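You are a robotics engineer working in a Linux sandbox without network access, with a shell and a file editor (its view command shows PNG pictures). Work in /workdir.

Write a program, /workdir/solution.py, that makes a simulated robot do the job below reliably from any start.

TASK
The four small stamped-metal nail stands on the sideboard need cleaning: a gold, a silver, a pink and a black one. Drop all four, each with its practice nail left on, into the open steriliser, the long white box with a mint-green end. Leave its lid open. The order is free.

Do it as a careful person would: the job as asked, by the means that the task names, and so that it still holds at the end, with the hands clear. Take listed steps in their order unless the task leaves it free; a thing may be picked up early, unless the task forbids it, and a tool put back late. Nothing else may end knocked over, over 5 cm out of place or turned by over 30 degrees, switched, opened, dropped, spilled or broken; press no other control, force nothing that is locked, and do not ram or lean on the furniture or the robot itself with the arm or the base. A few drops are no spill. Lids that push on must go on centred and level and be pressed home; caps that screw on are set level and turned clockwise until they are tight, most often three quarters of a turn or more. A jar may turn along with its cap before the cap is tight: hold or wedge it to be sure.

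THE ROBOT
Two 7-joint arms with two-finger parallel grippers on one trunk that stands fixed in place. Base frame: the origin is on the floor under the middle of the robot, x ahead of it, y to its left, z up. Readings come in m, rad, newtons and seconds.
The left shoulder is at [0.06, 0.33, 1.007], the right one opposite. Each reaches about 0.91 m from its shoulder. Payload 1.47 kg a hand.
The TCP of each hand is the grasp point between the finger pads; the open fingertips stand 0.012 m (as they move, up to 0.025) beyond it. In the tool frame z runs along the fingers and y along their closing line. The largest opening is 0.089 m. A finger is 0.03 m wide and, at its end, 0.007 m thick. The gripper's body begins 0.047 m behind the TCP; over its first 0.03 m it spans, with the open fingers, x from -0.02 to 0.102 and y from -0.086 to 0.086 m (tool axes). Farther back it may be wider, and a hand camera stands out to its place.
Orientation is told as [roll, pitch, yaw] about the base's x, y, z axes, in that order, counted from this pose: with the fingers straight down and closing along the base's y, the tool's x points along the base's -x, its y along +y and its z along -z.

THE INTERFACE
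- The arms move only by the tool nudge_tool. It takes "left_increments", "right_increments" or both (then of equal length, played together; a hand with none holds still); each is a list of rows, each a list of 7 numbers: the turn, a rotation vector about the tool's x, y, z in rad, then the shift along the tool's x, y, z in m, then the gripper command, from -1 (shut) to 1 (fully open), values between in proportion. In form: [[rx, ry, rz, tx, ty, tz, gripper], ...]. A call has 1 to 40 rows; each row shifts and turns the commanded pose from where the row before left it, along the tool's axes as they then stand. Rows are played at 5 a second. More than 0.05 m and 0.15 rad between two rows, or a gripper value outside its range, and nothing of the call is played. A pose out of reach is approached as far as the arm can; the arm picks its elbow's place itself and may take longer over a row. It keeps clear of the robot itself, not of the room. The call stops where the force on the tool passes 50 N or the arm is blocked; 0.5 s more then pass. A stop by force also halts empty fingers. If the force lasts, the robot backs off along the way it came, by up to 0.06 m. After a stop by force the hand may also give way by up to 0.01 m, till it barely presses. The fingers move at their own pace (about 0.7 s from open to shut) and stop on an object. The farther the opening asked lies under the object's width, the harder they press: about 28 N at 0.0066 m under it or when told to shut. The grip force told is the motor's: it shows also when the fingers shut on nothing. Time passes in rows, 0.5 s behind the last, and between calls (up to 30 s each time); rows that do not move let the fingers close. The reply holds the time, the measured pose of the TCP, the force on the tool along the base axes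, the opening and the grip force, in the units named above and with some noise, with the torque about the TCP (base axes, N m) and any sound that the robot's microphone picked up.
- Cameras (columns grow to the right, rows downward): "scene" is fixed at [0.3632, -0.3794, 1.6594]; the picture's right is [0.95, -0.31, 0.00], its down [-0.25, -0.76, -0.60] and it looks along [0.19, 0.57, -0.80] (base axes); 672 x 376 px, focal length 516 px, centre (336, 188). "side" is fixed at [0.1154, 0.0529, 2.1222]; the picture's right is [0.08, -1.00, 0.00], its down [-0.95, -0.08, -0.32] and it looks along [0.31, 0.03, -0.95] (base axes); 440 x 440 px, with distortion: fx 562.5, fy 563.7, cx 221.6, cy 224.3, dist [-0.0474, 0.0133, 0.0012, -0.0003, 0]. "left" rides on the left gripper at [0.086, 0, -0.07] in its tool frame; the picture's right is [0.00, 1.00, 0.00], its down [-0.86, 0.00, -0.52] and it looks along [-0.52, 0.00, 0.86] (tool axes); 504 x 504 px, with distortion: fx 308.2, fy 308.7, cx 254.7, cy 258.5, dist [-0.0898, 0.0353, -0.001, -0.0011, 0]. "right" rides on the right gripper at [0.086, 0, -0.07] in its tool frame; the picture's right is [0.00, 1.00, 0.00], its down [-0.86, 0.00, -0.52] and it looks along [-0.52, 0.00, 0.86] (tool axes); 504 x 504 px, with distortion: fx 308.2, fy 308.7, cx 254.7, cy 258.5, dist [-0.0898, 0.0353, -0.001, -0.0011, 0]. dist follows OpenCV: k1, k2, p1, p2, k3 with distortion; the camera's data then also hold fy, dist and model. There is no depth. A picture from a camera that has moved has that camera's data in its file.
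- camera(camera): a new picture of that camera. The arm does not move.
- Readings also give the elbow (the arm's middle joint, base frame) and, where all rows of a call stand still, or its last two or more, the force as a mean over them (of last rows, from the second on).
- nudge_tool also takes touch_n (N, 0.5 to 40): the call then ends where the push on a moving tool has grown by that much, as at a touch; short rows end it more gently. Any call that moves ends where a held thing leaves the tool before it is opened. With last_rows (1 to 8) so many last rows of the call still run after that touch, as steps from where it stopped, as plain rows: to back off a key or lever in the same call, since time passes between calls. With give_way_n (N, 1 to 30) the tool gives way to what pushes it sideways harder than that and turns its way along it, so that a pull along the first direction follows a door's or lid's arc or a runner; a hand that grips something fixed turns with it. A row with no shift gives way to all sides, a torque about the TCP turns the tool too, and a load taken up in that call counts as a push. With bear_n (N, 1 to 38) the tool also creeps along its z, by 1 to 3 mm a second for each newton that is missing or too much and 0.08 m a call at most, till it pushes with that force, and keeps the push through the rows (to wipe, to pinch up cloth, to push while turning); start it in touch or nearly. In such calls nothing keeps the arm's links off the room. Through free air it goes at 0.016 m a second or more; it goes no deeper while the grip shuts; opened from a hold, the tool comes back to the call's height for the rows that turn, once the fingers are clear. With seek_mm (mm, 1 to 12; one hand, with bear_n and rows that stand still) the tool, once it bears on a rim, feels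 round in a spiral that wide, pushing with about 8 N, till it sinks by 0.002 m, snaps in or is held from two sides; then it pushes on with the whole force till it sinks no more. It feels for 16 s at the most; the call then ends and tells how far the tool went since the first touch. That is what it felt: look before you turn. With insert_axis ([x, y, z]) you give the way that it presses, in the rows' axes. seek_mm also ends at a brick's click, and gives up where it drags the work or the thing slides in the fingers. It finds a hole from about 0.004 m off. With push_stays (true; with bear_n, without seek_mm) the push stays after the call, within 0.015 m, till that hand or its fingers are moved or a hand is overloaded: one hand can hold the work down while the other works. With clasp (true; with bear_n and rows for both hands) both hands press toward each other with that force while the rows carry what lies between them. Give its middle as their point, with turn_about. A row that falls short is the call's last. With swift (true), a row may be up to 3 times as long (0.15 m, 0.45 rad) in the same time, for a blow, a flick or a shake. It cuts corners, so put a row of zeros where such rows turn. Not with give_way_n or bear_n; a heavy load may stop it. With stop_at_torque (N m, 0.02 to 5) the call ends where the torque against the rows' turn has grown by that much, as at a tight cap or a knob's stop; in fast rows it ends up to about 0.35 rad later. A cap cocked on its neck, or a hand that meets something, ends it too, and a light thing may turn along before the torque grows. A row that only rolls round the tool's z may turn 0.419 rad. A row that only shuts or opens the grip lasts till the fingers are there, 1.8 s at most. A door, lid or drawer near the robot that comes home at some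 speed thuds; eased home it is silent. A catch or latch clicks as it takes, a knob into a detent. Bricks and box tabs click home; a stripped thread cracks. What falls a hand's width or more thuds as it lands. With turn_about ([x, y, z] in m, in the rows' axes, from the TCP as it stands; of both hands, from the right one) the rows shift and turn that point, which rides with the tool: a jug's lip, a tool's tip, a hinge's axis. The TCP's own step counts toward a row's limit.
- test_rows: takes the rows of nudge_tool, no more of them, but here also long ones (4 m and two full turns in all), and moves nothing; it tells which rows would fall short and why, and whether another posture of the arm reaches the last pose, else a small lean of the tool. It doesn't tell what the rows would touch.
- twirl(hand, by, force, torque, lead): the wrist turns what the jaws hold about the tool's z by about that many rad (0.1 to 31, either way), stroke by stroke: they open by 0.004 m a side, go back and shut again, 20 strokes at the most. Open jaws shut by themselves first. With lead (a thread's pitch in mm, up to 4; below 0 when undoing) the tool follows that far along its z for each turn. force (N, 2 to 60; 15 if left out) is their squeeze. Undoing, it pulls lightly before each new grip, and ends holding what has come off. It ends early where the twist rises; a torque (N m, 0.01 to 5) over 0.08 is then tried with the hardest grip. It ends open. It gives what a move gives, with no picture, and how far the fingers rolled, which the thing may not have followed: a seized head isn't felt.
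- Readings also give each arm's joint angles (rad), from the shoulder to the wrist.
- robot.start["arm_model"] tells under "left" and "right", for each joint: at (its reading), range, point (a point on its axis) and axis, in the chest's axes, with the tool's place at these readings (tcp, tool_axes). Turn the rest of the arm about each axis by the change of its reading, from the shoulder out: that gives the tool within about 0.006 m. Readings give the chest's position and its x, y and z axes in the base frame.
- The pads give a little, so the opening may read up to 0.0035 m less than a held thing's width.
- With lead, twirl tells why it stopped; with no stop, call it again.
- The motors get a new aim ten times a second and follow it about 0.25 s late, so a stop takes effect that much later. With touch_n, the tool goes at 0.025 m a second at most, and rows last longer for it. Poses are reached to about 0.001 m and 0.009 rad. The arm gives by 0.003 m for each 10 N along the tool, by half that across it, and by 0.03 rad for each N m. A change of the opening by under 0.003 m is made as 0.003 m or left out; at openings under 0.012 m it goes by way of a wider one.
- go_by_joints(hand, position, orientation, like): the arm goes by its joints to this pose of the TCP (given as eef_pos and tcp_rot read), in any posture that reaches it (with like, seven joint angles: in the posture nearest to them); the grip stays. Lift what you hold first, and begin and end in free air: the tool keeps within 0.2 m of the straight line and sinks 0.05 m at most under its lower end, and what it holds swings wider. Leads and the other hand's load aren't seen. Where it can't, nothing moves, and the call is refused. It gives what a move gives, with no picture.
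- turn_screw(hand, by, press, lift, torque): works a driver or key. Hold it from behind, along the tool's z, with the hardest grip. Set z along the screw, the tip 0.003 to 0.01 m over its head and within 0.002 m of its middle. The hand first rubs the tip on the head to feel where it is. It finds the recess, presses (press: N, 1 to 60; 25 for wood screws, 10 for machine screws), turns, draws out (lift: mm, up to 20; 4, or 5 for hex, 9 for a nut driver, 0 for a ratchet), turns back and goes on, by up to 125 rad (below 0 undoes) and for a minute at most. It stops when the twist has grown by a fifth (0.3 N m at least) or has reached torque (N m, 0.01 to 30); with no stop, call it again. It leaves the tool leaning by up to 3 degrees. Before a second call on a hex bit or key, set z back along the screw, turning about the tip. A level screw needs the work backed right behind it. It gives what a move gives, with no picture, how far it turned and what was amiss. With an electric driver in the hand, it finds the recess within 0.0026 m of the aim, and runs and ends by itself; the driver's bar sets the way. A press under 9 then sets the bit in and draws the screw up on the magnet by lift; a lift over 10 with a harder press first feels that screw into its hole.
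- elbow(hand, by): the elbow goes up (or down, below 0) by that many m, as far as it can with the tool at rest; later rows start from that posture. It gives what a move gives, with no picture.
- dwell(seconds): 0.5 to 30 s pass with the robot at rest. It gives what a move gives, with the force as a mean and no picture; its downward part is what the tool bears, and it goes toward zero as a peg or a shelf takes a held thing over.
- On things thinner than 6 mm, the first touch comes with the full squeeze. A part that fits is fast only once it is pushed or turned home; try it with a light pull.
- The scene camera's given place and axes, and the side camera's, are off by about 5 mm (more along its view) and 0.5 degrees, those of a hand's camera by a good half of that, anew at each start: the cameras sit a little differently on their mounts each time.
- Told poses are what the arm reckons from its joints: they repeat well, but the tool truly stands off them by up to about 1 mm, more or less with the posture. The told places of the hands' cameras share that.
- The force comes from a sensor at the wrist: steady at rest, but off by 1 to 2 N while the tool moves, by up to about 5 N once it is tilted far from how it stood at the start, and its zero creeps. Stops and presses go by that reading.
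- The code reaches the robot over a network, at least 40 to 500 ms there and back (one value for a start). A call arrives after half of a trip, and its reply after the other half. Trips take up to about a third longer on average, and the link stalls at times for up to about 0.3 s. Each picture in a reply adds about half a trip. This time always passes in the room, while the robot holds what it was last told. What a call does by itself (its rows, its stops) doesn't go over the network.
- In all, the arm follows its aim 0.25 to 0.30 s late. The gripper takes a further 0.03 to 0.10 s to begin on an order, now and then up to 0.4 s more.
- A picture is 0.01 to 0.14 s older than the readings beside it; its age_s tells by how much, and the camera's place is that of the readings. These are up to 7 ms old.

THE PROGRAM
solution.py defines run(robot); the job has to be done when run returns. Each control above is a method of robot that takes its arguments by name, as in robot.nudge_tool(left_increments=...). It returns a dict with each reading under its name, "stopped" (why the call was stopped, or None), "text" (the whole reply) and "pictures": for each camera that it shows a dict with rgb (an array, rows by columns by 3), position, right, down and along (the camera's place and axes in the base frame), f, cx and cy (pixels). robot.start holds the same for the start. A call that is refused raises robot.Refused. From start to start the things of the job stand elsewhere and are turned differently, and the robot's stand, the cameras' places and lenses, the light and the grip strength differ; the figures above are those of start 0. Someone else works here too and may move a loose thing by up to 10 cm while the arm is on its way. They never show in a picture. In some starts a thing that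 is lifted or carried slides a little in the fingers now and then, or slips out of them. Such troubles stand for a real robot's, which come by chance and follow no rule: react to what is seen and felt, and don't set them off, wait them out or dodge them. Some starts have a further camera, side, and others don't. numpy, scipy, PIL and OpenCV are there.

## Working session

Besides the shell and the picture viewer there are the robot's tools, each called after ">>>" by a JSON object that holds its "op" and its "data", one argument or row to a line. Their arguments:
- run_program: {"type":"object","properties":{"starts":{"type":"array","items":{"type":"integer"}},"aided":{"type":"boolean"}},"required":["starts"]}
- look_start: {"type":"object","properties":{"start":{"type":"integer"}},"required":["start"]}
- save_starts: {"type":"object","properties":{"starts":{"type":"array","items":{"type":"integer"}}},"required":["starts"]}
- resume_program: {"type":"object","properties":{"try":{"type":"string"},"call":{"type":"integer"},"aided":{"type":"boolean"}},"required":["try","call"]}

Start 0 reads:
clock: 0.0
left_eef_pos: [0.445, 0.3593, 1.0873]
left_tcp_rot: [-0.002, 0.0, 0.002]
left_ft_force: [0.0, 0.0, 0.0]
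left_moment: [0.0, 0.0, 0.0]
left_finger_gap: 0.0887
left_finger_force: 0.0
left_joint angles: [-1.119, -0.497, 0.798, 1.998, 0.351, 1.511, 2.737]
left_elbow: [0.0472, 0.2172, 1.282]
right_eef_pos: [0.3753, -0.1118, 1.0849]
right_tcp_rot: [0.0, 0.0, 0.0]
right_ft_force: [0.0, 0.0, 0.0]
right_moment: [0.0, 0.0, 0.0]
right_finger_gap: 0.0887
right_finger_force: 0.2
right_joint angles: [0.974, -0.337, -0.302, 2.026, -0.099, 1.44, -2.442]
right_elbow: [0.0451, -0.3798, 1.3001]
chest position: [-0.0, -0.0002, 1.0071]
chest axes: [[1.0, -0.0002, 0.0], [0.0002, 1.0, 0.0], [0.0, 0.0, 1.0]]
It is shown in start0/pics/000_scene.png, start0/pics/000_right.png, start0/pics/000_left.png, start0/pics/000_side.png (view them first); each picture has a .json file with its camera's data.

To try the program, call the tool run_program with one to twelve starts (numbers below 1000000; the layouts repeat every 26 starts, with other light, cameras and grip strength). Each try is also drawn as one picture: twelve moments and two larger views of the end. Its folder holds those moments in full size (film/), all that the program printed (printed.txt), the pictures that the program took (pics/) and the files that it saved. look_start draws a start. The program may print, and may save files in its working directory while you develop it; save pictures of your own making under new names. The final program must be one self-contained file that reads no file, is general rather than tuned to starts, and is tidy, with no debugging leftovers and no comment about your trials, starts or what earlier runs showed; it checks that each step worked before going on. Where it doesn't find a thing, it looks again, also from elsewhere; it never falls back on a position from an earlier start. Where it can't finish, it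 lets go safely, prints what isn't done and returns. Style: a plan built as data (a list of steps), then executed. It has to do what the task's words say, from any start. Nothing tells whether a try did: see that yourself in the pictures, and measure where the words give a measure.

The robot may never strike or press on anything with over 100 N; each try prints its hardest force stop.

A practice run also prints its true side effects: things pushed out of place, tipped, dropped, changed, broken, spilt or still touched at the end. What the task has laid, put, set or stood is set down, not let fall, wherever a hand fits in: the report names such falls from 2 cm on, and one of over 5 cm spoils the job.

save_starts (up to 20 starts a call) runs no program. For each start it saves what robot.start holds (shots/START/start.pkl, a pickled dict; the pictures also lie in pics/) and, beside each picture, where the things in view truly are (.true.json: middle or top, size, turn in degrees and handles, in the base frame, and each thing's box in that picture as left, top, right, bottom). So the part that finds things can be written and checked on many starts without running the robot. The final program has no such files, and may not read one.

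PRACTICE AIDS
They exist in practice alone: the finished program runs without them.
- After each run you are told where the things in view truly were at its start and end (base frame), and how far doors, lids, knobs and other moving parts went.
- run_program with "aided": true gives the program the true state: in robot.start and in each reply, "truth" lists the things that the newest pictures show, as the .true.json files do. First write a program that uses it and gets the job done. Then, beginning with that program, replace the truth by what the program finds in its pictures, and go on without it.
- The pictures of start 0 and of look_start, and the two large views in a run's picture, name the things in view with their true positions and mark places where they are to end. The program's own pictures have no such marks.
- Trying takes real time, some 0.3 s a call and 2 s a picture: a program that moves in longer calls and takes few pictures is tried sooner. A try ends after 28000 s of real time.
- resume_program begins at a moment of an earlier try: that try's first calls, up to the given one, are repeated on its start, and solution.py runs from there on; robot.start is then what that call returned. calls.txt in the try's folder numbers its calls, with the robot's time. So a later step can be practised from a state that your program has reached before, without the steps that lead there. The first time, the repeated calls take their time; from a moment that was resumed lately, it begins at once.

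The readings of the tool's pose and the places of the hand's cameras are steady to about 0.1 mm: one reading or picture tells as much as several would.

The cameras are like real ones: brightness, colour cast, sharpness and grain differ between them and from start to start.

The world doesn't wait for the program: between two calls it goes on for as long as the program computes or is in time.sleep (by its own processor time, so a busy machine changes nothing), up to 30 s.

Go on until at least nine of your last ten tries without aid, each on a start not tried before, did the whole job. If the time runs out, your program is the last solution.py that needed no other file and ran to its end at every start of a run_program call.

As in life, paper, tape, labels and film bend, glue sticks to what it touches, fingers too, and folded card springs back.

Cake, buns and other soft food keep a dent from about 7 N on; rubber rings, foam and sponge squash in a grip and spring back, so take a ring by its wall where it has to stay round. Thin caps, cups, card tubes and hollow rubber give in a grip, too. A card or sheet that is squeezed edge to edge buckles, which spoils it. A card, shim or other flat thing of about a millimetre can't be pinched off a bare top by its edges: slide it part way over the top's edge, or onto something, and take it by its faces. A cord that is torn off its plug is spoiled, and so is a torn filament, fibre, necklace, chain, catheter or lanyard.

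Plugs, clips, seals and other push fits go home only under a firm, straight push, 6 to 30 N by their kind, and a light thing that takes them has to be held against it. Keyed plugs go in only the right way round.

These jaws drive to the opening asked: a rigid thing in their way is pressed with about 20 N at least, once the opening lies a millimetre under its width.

```bash
cd /workdir; ls -laR . | head -50; cat start0/pics/*.json; nproc; python3 -V; python3 -c "import cv2, scipy, numpy; print(cv2.__version__, scipy.__version__, numpy.__version__)"; pip list 2>/dev/null
```

```text
.:
total 16
drwxr-xr-x  4 agent agent 4096 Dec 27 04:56 .
drwxr-xr-x 22 root  root  4096 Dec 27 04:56 ..
drwxr-xr-x  2 agent agent 4096 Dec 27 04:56 pics
drwxr-xr-x  3 agent agent 4096 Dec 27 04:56 start0

./pics:
total 8
drwxr-xr-x 2 agent agent 4096 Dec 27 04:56 .
drwxr-xr-x 4 agent agent 4096 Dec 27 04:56 ..

./start0:
total 12
drwxr-xr-x 3 agent agent 4096 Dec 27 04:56 .
drwxr-xr-x 4 agent agent 4096 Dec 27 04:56 ..
drwxr-xr-x 2 agent agent 4096 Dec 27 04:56 pics

./start0/pics:
total 1308
drwxr-xr-x 2 agent agent   4096 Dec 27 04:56 .
drwxr-xr-x 3 agent agent   4096 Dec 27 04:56 ..
-rw-r--r-- 1 agent agent    276 Jan  1  1970 000_left.json
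-rw-r--r-- 1 agent agent 359862 Jan  1  1970 000_left.png
-rw-r--r-- 1 agent agent    276 Jan  1  1970 000_right.json
-rw-r--r-- 1 agent agent 363237 Jan  1  1970 000_right.png
-rw-r--r-- 1 agent agent    196 Jan  1  1970 000_scene.json
-rw-r--r-- 1 agent agent 301698 Jan  1  1970 000_scene.png
-rw-r--r-- 1 agent agent    276 Jan  1  1970 000_side.json
-rw-r--r-- 1 agent agent 283749 Jan  1  1970 000_side.png
{"position": [0.3587, 0.3594, 1.1575], "right": [-0.0009, 1.0, -0.0017], "down": [0.8548, 0.0016, 0.5189], "along": [0.5189, -0.0009, -0.8548], "f": 308.2, "cx": 254.7, "cy": 258.5, "fy": 308.7, "dist": [-0.0898, 0.0353, -0.001, -0.0011, 0], "model": "radial", "age_s": 0.115}{"position": [0.2896, -0.1117, 1.1549], "right": [0.0015, 1.0, -0.0005], "down": [0.8553, -0.001, 0.5181], "along": [0.5181, -0.0013, -0.8553], "f": 308.2, "cx": 254.7, "cy": 258.5, "fy": 308.7, "dist": [-0.0898, 0.0353, -0.001, -0.0011, 0], "model": "radial", "age_s": 0.099}{"position": [0.3632, -0.3794, 1.6594], "right": [0.9494, -0.314, 0.0], "down": [-0.2515, -0.7604, -0.5987], "along": [0.188, 0.5684, -0.801], "f": 516.5, "cx": 336.0, "cy": 188.0, "age_s": 0.118}{"position": [0.1154, 0.0529, 2.1222], "right": [0.0839, -0.9965, 0.0], "down": [-0.9457, -0.0796, -0.315], "along": [0.3139, 0.0264, -0.9491], "f": 562.5, "cx": 221.6, "cy": 224.3, "fy": 563.7, "dist": [-0.0474, 0.0133, 0.0012, -0.0003, 0], "model": "radial", "age_s": 0.087}2
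Python 3.13.15
4.12.0 1.16.1 2.3.5
```

View /workdir/start0/pics/000_scene.png

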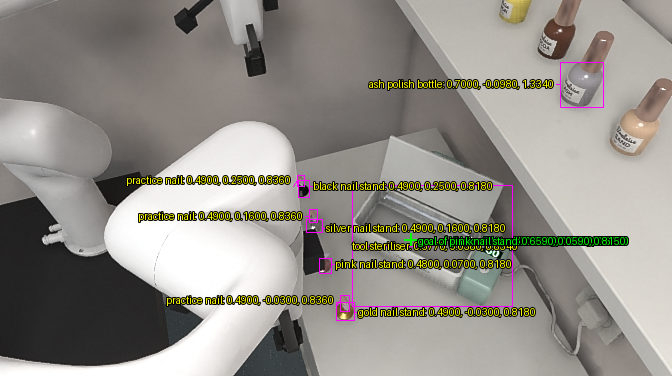

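View /workdir/start0/pics/000_right.png

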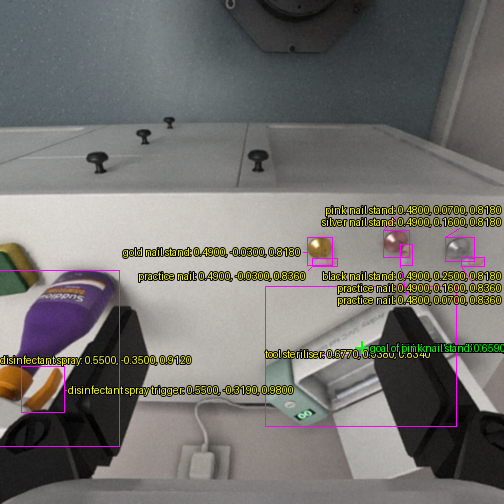

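View /workdir/start0/pics/000_left.png

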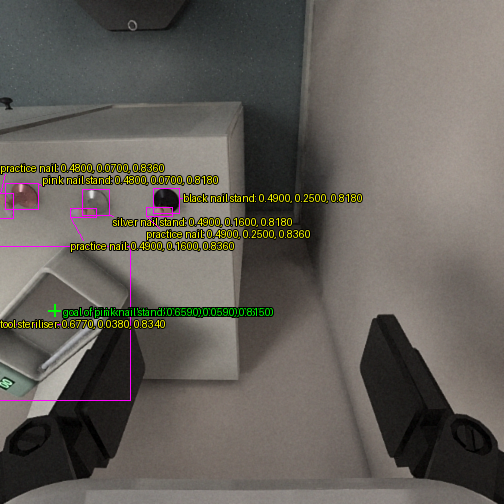

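View /workdir/start0/pics/000_side.png

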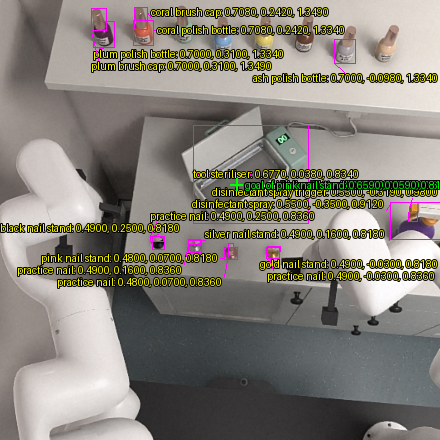

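>>> {"op": "save_starts", "data": {
  "starts": [0,1,2,3,4,5,6,7,8,9,10,11,12,13,14,15,16,17,18,19]
}}

```text
shots/0: start.pkl, pics/000_scene.true.json, pics/000_right.true.json, pics/000_left.true.json, pics/000_side.true.json
shots/1: start.pkl, pics/000_scene.true.json, pics/000_right.true.json, pics/000_left.true.json, pics/000_side.true.json
shots/2: start.pkl, pics/000_scene.true.json, pics/000_right.true.json, pics/000_left.true.json, pics/000_side.true.json
shots/3: start.pkl, pics/000_scene.true.json, pics/000_right.true.json, pics/000_left.true.json, pics/000_side.true.json
shots/4: start.pkl, pics/000_scene.true.json, pics/000_right.true.json, pics/000_left.true.json, pics/000_side.true.json
shots/5: start.pkl, pics/000_scene.true.json, pics/000_right.true.json, pics/000_left.true.json, pics/000_side.true.json
shots/6: start.pkl, pics/000_scene.true.json, pics/000_right.true.json, pics/000_left.true.json, pics/000_side.true.json
shots/7: start.pkl, pics/000_scene.true.json, pics/000_right.true.json, pics/000_left.true.json, pics/000_side.true.json
shots/8: start.pkl, pics/000_scene.true.json, pics/000_right.true.json, pics/000_left.true.json, pics/000_side.true.json
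shots/9: start.pkl, pics/000_scene.true.json, pics/000_right.true.json, pics/000_left.true.json, pics/000_side.true.json
shots/10: start.pkl, pics/000_scene.true.json, pics/000_right.true.json, pics/000_left.true.json, pics/000_side.true.json
shots/11: start.pkl, pics/000_scene.true.json, pics/000_right.true.json, pics/000_left.true.json, pics/000_side.true.json
shots/12: start.pkl, pics/000_scene.true.json, pics/000_right.true.json, pics/000_left.true.json, pics/000_side.true.json
shots/13: start.pkl, pics/000_scene.true.json, pics/000_right.true.json, pics/000_left.true.json, pics/000_side.true.json
shots/14: start.pkl, pics/000_scene.true.json, pics/000_right.true.json, pics/000_left.true.json, pics/000_side.true.json
shots/15: start.pkl, pics/000_scene.true.json, pics/000_right.true.json, pics/000_left.true.json, pics/000_side.true.json
shots/16: start.pkl, pics/000_scene.true.json, pics/000_right.true.json, pics/000_left.true.json, pics/000_side.true.json
shots/17: start.pkl, pics/000_scene.true.json, pics/000_right.true.json, pics/000_left.true.json, pics/000_side.true.json
shots/18: start.pkl, pics/000_scene.true.json, pics/000_right.true.json, pics/000_left.true.json, pics/000_side.true.json
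shots/19: start.pkl, pics/000_scene.true.json, pics/000_right.true.json, pics/000_left.true.json, pics/000_side.true.json
```

```bash
cd /workdir; ls shots/0 shots/0/pics; python3 -c "
import pickle, json
import numpy as np
d=pickle.load(open('shots/0/start.pkl','rb'))
for k,v in d.items():
    if k=='pictures':
        for c,p in v.items(): print(c, {a:(b if a!='rgb' else b.shape) for a,b in p.items()})
    else: print(k, v)
"; for c in scene right left side; do echo $c; cat shots/0/pics/000_$c.true.json; echo; done
```

```text
shots/0:
pics
start.pkl

shots/0/pics:
000_left.json
000_left.png
000_left.true.json
000_right.json
000_right.png
000_right.true.json
000_scene.json
000_scene.png
000_scene.true.json
000_side.json
000_side.png
000_side.true.json
stopped None
text clock: 0.0
left_eef_pos: [0.445, 0.3593, 1.0873]
left_tcp_rot: [-0.002, 0.0, 0.002]
left_ft_force: [0.0, 0.0, 0.0]
left_moment: [0.0, 0.0, 0.0]
left_finger_gap: 0.0887
left_finger_force: 0.0
left_joint angles: [-1.119, -0.497, 0.798, 1.998, 0.351, 1.511, 2.737]
left_elbow: [0.0472, 0.2172, 1.282]
right_eef_pos: [0.3753, -0.1118, 1.0849]
right_tcp_rot: [0.0, 0.0, 0.0]
right_ft_force: [0.0, 0.0, 0.0]
right_moment: [0.0, 0.0, 0.0]
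right_finger_gap: 0.0887
right_finger_force: 0.2
right_joint angles: [0.974, -0.337, -0.302, 2.026, -0.099, 1.44, -2.442]
right_elbow: [0.0451, -0.3798, 1.3001]
chest position: [-0.0, -0.0002, 1.0071]
chest axes: [[1.0, -0.0002, 0.0], [0.0002, 1.0, 0.0], [0.0, 0.0, 1.0]]
clock 0.0
left_eef_pos [0.445, 0.3593, 1.0873]
left_tcp_rot [-0.002, 0.0, 0.002]
left_ft_force [0.0, 0.0, 0.0]
left_moment [0.0, 0.0, 0.0]
left_finger_gap 0.0887
left_finger_force 0.0
left_joint angles [-1.119, -0.497, 0.798, 1.998, 0.351, 1.511, 2.737]
left_elbow [0.0472, 0.2172, 1.282]
right_eef_pos [0.3753, -0.1118, 1.0849]
right_tcp_rot [0.0, 0.0, 0.0]
right_ft_force [0.0, 0.0, 0.0]
right_moment [0.0, 0.0, 0.0]
right_finger_gap 0.0887
right_finger_force 0.2
right_joint angles [0.974, -0.337, -0.302, 2.026, -0.099, 1.44, -2.442]
right_elbow [0.0451, -0.3798, 1.3001]
chest position [-0.0, -0.0002, 1.0071]
chest axes [[1.0, -0.0002, 0.0], [0.0002, 1.0, 0.0], [0.0, 0.0, 1.0]]
scene {'position': array([ 0.3632, -0.3794,  1.6594]), 'right': array([ 0.9494, -0.314 ,  0.    ]), 'down': array([-0.2515, -0.7604, -0.5987]), 'along': array([ 0.188 ,  0.5684, -0.801 ]), 'f': 516.5, 'cx': 336.0, 'cy': 188.0, 'age_s': 0.118, 'rgb': (376, 672, 3)}
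right {'position': array([ 0.2896, -0.1117,  1.1549]), 'right': array([ 1.5e-03,  1.0e+00, -5.0e-04]), 'down': array([ 0.8553, -0.001 ,  0.5181]), 'along': array([ 0.5181, -0.0013, -0.8553]), 'f': 308.2, 'cx': 254.7, 'cy': 258.5, 'fy': 308.7, 'dist': array([-0.0898,  0.0353, -0.001 , -0.0011,  0.    ]), 'model': 'radial', 'age_s': 0.099, 'rgb': (504, 504, 3)}
left {'position': array([0.3587, 0.3594, 1.1575]), 'right': array([-9.0e-04,  1.0e+00, -1.7e-03]), 'down': array([0.8548, 0.0016, 0.5189]), 'along': array([ 0.5189, -0.0009, -0.8548]), 'f': 308.2, 'cx': 254.7, 'cy': 258.5, 'fy': 308.7, 'dist': array([-0.0898,  0.0353, -0.001 , -0.0011,  0.    ]), 'model': 'radial', 'age_s': 0.115, 'rgb': (504, 504, 3)}
side {'position': array([0.1154, 0.0529, 2.1222]), 'right': array([ 0.0839, -0.9965,  0.    ]), 'down': array([-0.9457, -0.0796, -0.315 ]), 'along': array([ 0.3139,  0.0264, -0.9491]), 'f': 562.5, 'cx': 221.6, 'cy': 224.3, 'fy': 563.7, 'dist': array([-0.0474,  0.0133,  0.0012, -0.0003,  0.    ]), 'model': 'radial', 'age_s': 0.087, 'rgb': (440, 440, 3)}
arm_model {'left': {'at': [-1.11858, -0.49812, 0.79727, 1.9977, 0.35099, 1.51076, 2.73615], 'range': [[-3.05433, 3.05433], [-2.02458, 2.05949], [-3.05433, 3.05433], [-0.05236, 3.15905], [-3.05433, 3.05433], [-1.65806, 3.10669], [-3.05433, 3.05433]], 'point': [[0.06, 0.33, 0.0], [0.06, 0.33, 0.0], [-0.0012, 0.2041, 0.2574], [0.0467, 0.2167, 0.2749], [0.3751, 0.3296, 0.3271], [0.3751, 0.3296, 0.3271], [0.4449, 0.3596, 0.2301]], 'axis': [[0.0, 0.0, -1.0], [-0.8995, 0.4369, 0.0], [0.2087, 0.4297, -0.8785], [-0.3538, 0.8706, 0.3418], [-0.9163, -0.3959, 0.0599], [-0.3967, 0.918, -0.0015], [-0.0006, 0.0014, 1.0]], 'slides': [False, False, False, False, False, False, False], 'tcp': [0.445, 0.3594, 0.0803], 'tool_axes': [[-1.0,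 -0.0024, -0.0006], [-0.0024, 1.0, -0.0014], [0.0006, -0.0014, -1.0]]}, 'right': {'at': [0.9732, -0.33755, -0.30247, 2.02668, -0.09966, 1.43955, -2.44154], 'range': [[-3.05433, 3.05433], [-2.02458, 2.05949], [-3.05433, 3.05433], [-0.05236, 3.15905], [-3.05433, 3.05433], [-1.65806, 3.10669], [-3.05433, 3.05433]], 'point': [[0.06, -0.33, 0.0], [0.06, -0.33, 0.0], [0.0054, -0.4102, 0.2765], [0.0449, -0.3799, 0.2931], [0.3173, -0.1606, 0.3245], [0.3173, -0.1606, 0.3245], [0.3754, -0.1117, 0.2275]], 'axis': [[0.0, 0.0, 1.0], [-0.8267, 0.5627, 0.0], [-0.1864, -0.2738, 0.9435], [-0.631, 0.7695, 0.0987], [0.7582, 0.6386, -0.1314], [-0.6442, 0.7649, 0.0001], [-0.0004, -0.0003, -1.0]], 'slides': [False, False, False, False, False, False, False], 'tcp': [0.3754, -0.1117, 0.0777], 'tool_axes': [[-1.0, 0.0001, 0.0004], [0.0001, 1.0, -0.0003], [-0.0004, -0.0003, -1.0]]}}
scene
{"time_s": 0.0, "things": [{"name": "gold nail stand", "centre": [0.49, -0.03, 0.818], "size": [0.032, 0.032, 0.036], "yaw": -90.0, "tilt": 0, "foot_top_z": [0.8, 0.836], "box": [336, 302, 354, 320]}, {"name": "tool steriliser", "centre": [0.677, 0.038, 0.834], "size": [0.275, 0.11, 0.068], "yaw": -50.0, "tilt": 0, "foot_top_z": [0.8, 0.868], "box": [352, 185, 512, 306]}, {"name": "silver nail stand", "centre": [0.49, 0.16, 0.818], "size": [0.032, 0.032, 0.036], "yaw": -90.0, "tilt": 0, "foot_top_z": [0.8, 0.836], "box": [306, 219, 322, 232]}, {"name": "black nail stand", "centre": [0.49, 0.25, 0.818], "size": [0.032, 0.032, 0.036], "yaw": -90.0, "tilt": 0, "foot_top_z": [0.8, 0.836], "box": [298, 180, 309, 197]}, {"name": "pink nail stand", "centre": [0.48, 0.07, 0.818], "size": [0.032, 0.032, 0.036], "yaw": 0.0, "tilt": 0, "foot_top_z": [0.8, 0.836], "box": [319, 258, 331, 273]}, {"name": "practice nail", "centre":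 [0.49, 0.25, 0.836], "size": [0.029, 0.012, 0.003], "yaw": -90.0, "tilt": 0, "foot_top_z": [0.835, 0.837], "box": [297, 175, 304, 186]}, {"name": "practice nail", "centre": [0.49, -0.03, 0.836], "size": [0.029, 0.012, 0.003], "yaw": -90.0, "tilt": 0, "foot_top_z": [0.835, 0.837], "box": [340, 295, 349, 311]}, {"name": "disinfectant spray trigger", "centre": [0.55, -0.319, 0.98], "handles": [[0.55, -0.313, 0.975]], "moves": "turns", "axis": [-1.0, 0.0, 0.0], "pivot": [0.55, -0.324, 1.003], "now": -0.0, "shut_open": [0.0, 20.0]}, {"name": "practice nail", "centre": [0.49, 0.16, 0.836], "size": [0.029, 0.012, 0.003], "yaw": -90.0, "tilt": 0, "foot_top_z": [0.835, 0.837], "box": [309, 209, 317, 222]}, {"name": "practice nail", "centre": [0.48, 0.07, 0.836], "size": [0.029, 0.012, 0.003], "yaw": 0.0, "tilt": 0, "foot_top_z": [0.835, 0.837]}, {"name": "plum polish bottle", "centre": [0.7, 0.31, 1.334], "size": [0.03, 0.03, 0.048], "yaw": -104.0, "tilt": 0, "foot_top_z": [1.31, 1.358]}, {"name": "disinfectant spray", "centre": [0.55, -0.35, 0.912], "size": [0.099, 0.052, 0.225], "yaw": -90.0, "tilt": 0, "foot_top_z": [0.8, 1.025]}, {"name": "coral polish bottle", "centre": [0.708, 0.242, 1.334], "size": [0.03, 0.03, 0.048], "yaw": -95.0, "tilt": 0, "foot_top_z": [1.31, 1.358]}, {"name": "plum brush cap", "centre": [0.7, 0.31, 1.349], "size": [0.019, 0.018, 0.066], "yaw": -104.0, "tilt": 0, "foot_top_z": [1.316, 1.382]}, {"name": "coral brush cap", "centre": [0.708, 0.242, 1.349], "size": [0.019, 0.018, 0.066], "yaw": -95.0, "tilt": 0, "foot_top_z": [1.316, 1.382]}, {"name": "ash polish bottle", "centre": [0.7, -0.098, 1.334], "size": [0.03, 0.03, 0.048], "yaw": -86.0, "tilt": 0, "foot_top_z": [1.31, 1.358], "box": [560, 62, 603, 107]}]}
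right
{"time_s": 0.0, "things": [{"name": "gold nail stand", "centre": [0.49, -0.03, 0.818], "size": [0.032, 0.032, 0.036], "yaw": -90.0, "tilt": 0, "foot_top_z": [0.8, 0.836], "box": [307, 237, 332, 265]}, {"name": "tool steriliser", "centre": [0.677, 0.038, 0.834], "size": [0.275, 0.11, 0.068], "yaw": -50.0, "tilt": 0, "foot_top_z": [0.8, 0.868], "box": [265, 286, 456, 426]}, {"name": "silver nail stand", "centre": [0.49, 0.16, 0.818], "size": [0.032, 0.032, 0.036], "yaw": -90.0, "tilt": 0, "foot_top_z": [0.8, 0.836], "box": [445, 237, 474, 261]}, {"name": "black nail stand", "centre": [0.49, 0.25, 0.818], "size": [0.032, 0.032, 0.036], "yaw": -90.0, "tilt": 0, "foot_top_z": [0.8, 0.836], "box": [506, 242, 514, 259]}, {"name": "pink nail stand", "centre": [0.48, 0.07, 0.818], "size": [0.032, 0.032, 0.036], "yaw": 0.0, "tilt": 0, "foot_top_z": [0.8, 0.836], "box": [383, 230, 409, 257]}, {"name": "practice nail", "centre": [0.49, 0.25, 0.836], "size": [0.029, 0.012, 0.003], "yaw": -90.0, "tilt": 0, "foot_top_z": [0.835, 0.837]}, {"name": "practice nail", "centre": [0.49, -0.03, 0.836], "size": [0.029, 0.012, 0.003], "yaw": -90.0, "tilt": 0, "foot_top_z": [0.835, 0.837], "box": [312, 258, 337, 266]}, {"name": "disinfectant spray trigger", "centre": [0.55, -0.319, 0.98], "handles": [[0.55, -0.313, 0.975]], "moves": "turns", "axis": [-1.0, 0.0, 0.0], "pivot": [0.55, -0.324, 1.003], "now": -0.0, "shut_open": [0.0, 20.0], "box": [21, 366, 64, 412]}, {"name": "practice nail", "centre": [0.49, 0.16, 0.836], "size": [0.029, 0.012, 0.003], "yaw": -90.0, "tilt": 0, "foot_top_z": [0.835, 0.837], "box": [461, 257, 484, 266]}, {"name": "practice nail", "centre": [0.48, 0.07, 0.836], "size": [0.029, 0.012, 0.003], "yaw": 0.0, "tilt": 0, "foot_top_z": [0.835, 0.837], "box": [400, 244,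 412, 265]}, {"name": "plum polish bottle", "centre": [0.7, 0.31, 1.334], "size": [0.03, 0.03, 0.048], "yaw": -104.0, "tilt": 0, "foot_top_z": [1.31, 1.358]}, {"name": "disinfectant spray", "centre": [0.55, -0.35, 0.912], "size": [0.099, 0.052, 0.225], "yaw": -90.0, "tilt": 0, "foot_top_z": [0.8, 1.025], "box": [-6, 270, 119, 446]}, {"name": "coral polish bottle", "centre": [0.708, 0.242, 1.334], "size": [0.03, 0.03, 0.048], "yaw": -95.0, "tilt": 0, "foot_top_z": [1.31, 1.358]}, {"name": "plum brush cap", "centre": [0.7, 0.31, 1.349], "size": [0.019, 0.018, 0.066], "yaw": -104.0, "tilt": 0, "foot_top_z": [1.316, 1.382]}, {"name": "coral brush cap", "centre": [0.708, 0.242, 1.349], "size": [0.019, 0.018, 0.066], "yaw": -95.0, "tilt": 0, "foot_top_z": [1.316, 1.382]}, {"name": "ash polish bottle", "centre": [0.7, -0.098, 1.334], "size": [0.03, 0.03, 0.048], "yaw": -86.0, "tilt": 0, "foot_top_z": [1.31, 1.358]}]}
left
{"time_s": 0.0, "things": [{"name": "gold nail stand", "centre": [0.49, -0.03, 0.818], "size": [0.032, 0.032, 0.036], "yaw": -90.0, "tilt": 0, "foot_top_z": [0.8, 0.836]}, {"name": "tool steriliser", "centre": [0.677, 0.038, 0.834], "size": [0.275, 0.11, 0.068], "yaw": -50.0, "tilt": 0, "foot_top_z": [0.8, 0.868], "box": [-6, 246, 130, 400]}, {"name": "silver nail stand", "centre": [0.49, 0.16, 0.818], "size": [0.032, 0.032, 0.036], "yaw": -90.0, "tilt": 0, "foot_top_z": [0.8, 0.836], "box": [82, 189, 109, 215]}, {"name": "black nail stand", "centre": [0.49, 0.25, 0.818], "size": [0.032, 0.032, 0.036], "yaw": -90.0, "tilt": 0, "foot_top_z": [0.8, 0.836], "box": [153, 188, 179, 213]}, {"name": "pink nail stand", "centre": [0.48, 0.07, 0.818], "size": [0.032, 0.032, 0.036], "yaw": 0.0, "tilt": 0, "foot_top_z": [0.8, 0.836], "box": [5, 183, 38, 209]}, {"name": "practice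 nail", "centre": [0.49, 0.25, 0.836], "size": [0.029, 0.012, 0.003], "yaw": -90.0, "tilt": 0, "foot_top_z": [0.835, 0.837], "box": [146, 207, 172, 216]}, {"name": "practice nail", "centre": [0.49, -0.03, 0.836], "size": [0.029, 0.012, 0.003], "yaw": -90.0, "tilt": 0, "foot_top_z": [0.835, 0.837]}, {"name": "disinfectant spray trigger", "centre": [0.55, -0.319, 0.98], "handles": [[0.55, -0.313, 0.975]], "moves": "turns", "axis": [-1.0, 0.0, 0.0], "pivot": [0.55, -0.324, 1.003], "now": -0.0, "shut_open": [0.0, 20.0]}, {"name": "practice nail", "centre": [0.49, 0.16, 0.836], "size": [0.029, 0.012, 0.003], "yaw": -90.0, "tilt": 0, "foot_top_z": [0.835, 0.837], "box": [70, 208, 96, 217]}, {"name": "practice nail", "centre": [0.48, 0.07, 0.836], "size": [0.029, 0.012, 0.003], "yaw": 0.0, "tilt": 0, "foot_top_z": [0.835, 0.837], "box": [-2, 193, 13, 218]}, {"name": "plum polish bottle", "centre": [0.7, 0.31, 1.334], "size": [0.03, 0.03, 0.048], "yaw": -104.0, "tilt": 0, "foot_top_z": [1.31, 1.358]}, {"name": "disinfectant spray", "centre": [0.55, -0.35, 0.912], "size": [0.099, 0.052, 0.225], "yaw": -90.0, "tilt": 0, "foot_top_z": [0.8, 1.025]}, {"name": "coral polish bottle", "centre": [0.708, 0.242, 1.334], "size": [0.03, 0.03, 0.048], "yaw": -95.0, "tilt": 0, "foot_top_z": [1.31, 1.358]}, {"name": "plum brush cap", "centre": [0.7, 0.31, 1.349], "size": [0.019, 0.018, 0.066], "yaw": -104.0, "tilt": 0, "foot_top_z": [1.316, 1.382]}, {"name": "coral brush cap", "centre": [0.708, 0.242, 1.349], "size": [0.019, 0.018, 0.066], "yaw": -95.0, "tilt": 0, "foot_top_z": [1.316, 1.382]}, {"name": "ash polish bottle", "centre": [0.7, -0.098, 1.334], "size": [0.03, 0.03, 0.048], "yaw": -86.0, "tilt": 0, "foot_top_z": [1.31, 1.358]}]}
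side
{"time_s": 0.0, "things": [{"name": "gold nail stand", "centre": [0.49, -0.03, 0.818], "size": [0.032, 0.032, 0.036], "yaw": -90.0, "tilt": 0, "foot_top_z": [0.8, 0.836], "box": [266, 247, 279, 258]}, {"name": "tool steriliser", "centre": [0.677, 0.038, 0.834], "size": [0.275, 0.11, 0.068], "yaw": -50.0, "tilt": 0, "foot_top_z": [0.8, 0.868], "box": [193, 125, 308, 223]}, {"name": "silver nail stand", "centre": [0.49, 0.16, 0.818], "size": [0.032, 0.032, 0.036], "yaw": -90.0, "tilt": 0, "foot_top_z": [0.8, 0.836], "box": [188, 240, 201, 252]}, {"name": "black nail stand", "centre": [0.49, 0.25, 0.818], "size": [0.032, 0.032, 0.036], "yaw": -90.0, "tilt": 0, "foot_top_z": [0.8, 0.836], "box": [152, 236, 164, 249]}, {"name": "pink nail stand", "centre": [0.48, 0.07, 0.818], "size": [0.032, 0.032, 0.036], "yaw": 0.0, "tilt": 0, "foot_top_z": [0.8, 0.836], "box": [224, 247, 237, 259]}, {"name": "practice nail", "centre": [0.49, 0.25, 0.836], "size": [0.029, 0.012, 0.003], "yaw": -90.0, "tilt": 0, "foot_top_z": [0.835, 0.837], "box": [150, 236, 163, 241]}, {"name": "practice nail", "centre": [0.49, -0.03, 0.836], "size": [0.029, 0.012, 0.003], "yaw": -90.0, "tilt": 0, "foot_top_z": [0.835, 0.837], "box": [267, 246, 280, 251]}, {"name": "disinfectant spray trigger", "centre": [0.55, -0.319, 0.98], "handles": [[0.55, -0.313, 0.975]], "moves": "turns", "axis": [-1.0, 0.0, 0.0], "pivot": [0.55, -0.324, 1.003], "now": -0.0, "shut_open": [0.0, 20.0], "box": [408, 213, 417, 221]}, {"name": "practice nail", "centre": [0.49, 0.16, 0.836], "size": [0.029, 0.012, 0.003], "yaw": -90.0, "tilt": 0, "foot_top_z": [0.835, 0.837], "box": [188, 239, 200, 244]}, {"name": "practice nail", "centre": [0.48, 0.07, 0.836], "size": [0.029, 0.012, 0.003], "yaw": 0.0, "tilt": 0, "foot_top_z": [0.835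, 0.837], "box": [228, 243, 233, 255]}, {"name": "plum polish bottle", "centre": [0.7, 0.31, 1.334], "size": [0.03, 0.03, 0.048], "yaw": -104.0, "tilt": 0, "foot_top_z": [1.31, 1.358], "box": [93, 21, 114, 47]}, {"name": "disinfectant spray", "centre": [0.55, -0.35, 0.912], "size": [0.099, 0.052, 0.225], "yaw": -90.0, "tilt": 0, "foot_top_z": [0.8, 1.025], "box": [390, 202, 449, 239]}, {"name": "coral polish bottle", "centre": [0.708, 0.242, 1.334], "size": [0.03, 0.03, 0.048], "yaw": -95.0, "tilt": 0, "foot_top_z": [1.31, 1.358], "box": [133, 20, 153, 45]}, {"name": "plum brush cap", "centre": [0.7, 0.31, 1.349], "size": [0.019, 0.018, 0.066], "yaw": -104.0, "tilt": 0, "foot_top_z": [1.316, 1.382], "box": [91, 8, 106, 30]}, {"name": "coral brush cap", "centre": [0.708, 0.242, 1.349], "size": [0.019, 0.018, 0.066], "yaw": -95.0, "tilt": 0, "foot_top_z": [1.316, 1.382], "box": [134, 7, 147, 29]}, {"name": "ash polish bottle", "centre": [0.7, -0.098, 1.334], "size": [0.03, 0.03, 0.048], "yaw": -86.0, "tilt": 0, "foot_top_z": [1.31, 1.358], "box": [334, 39, 355, 63]}]}
```

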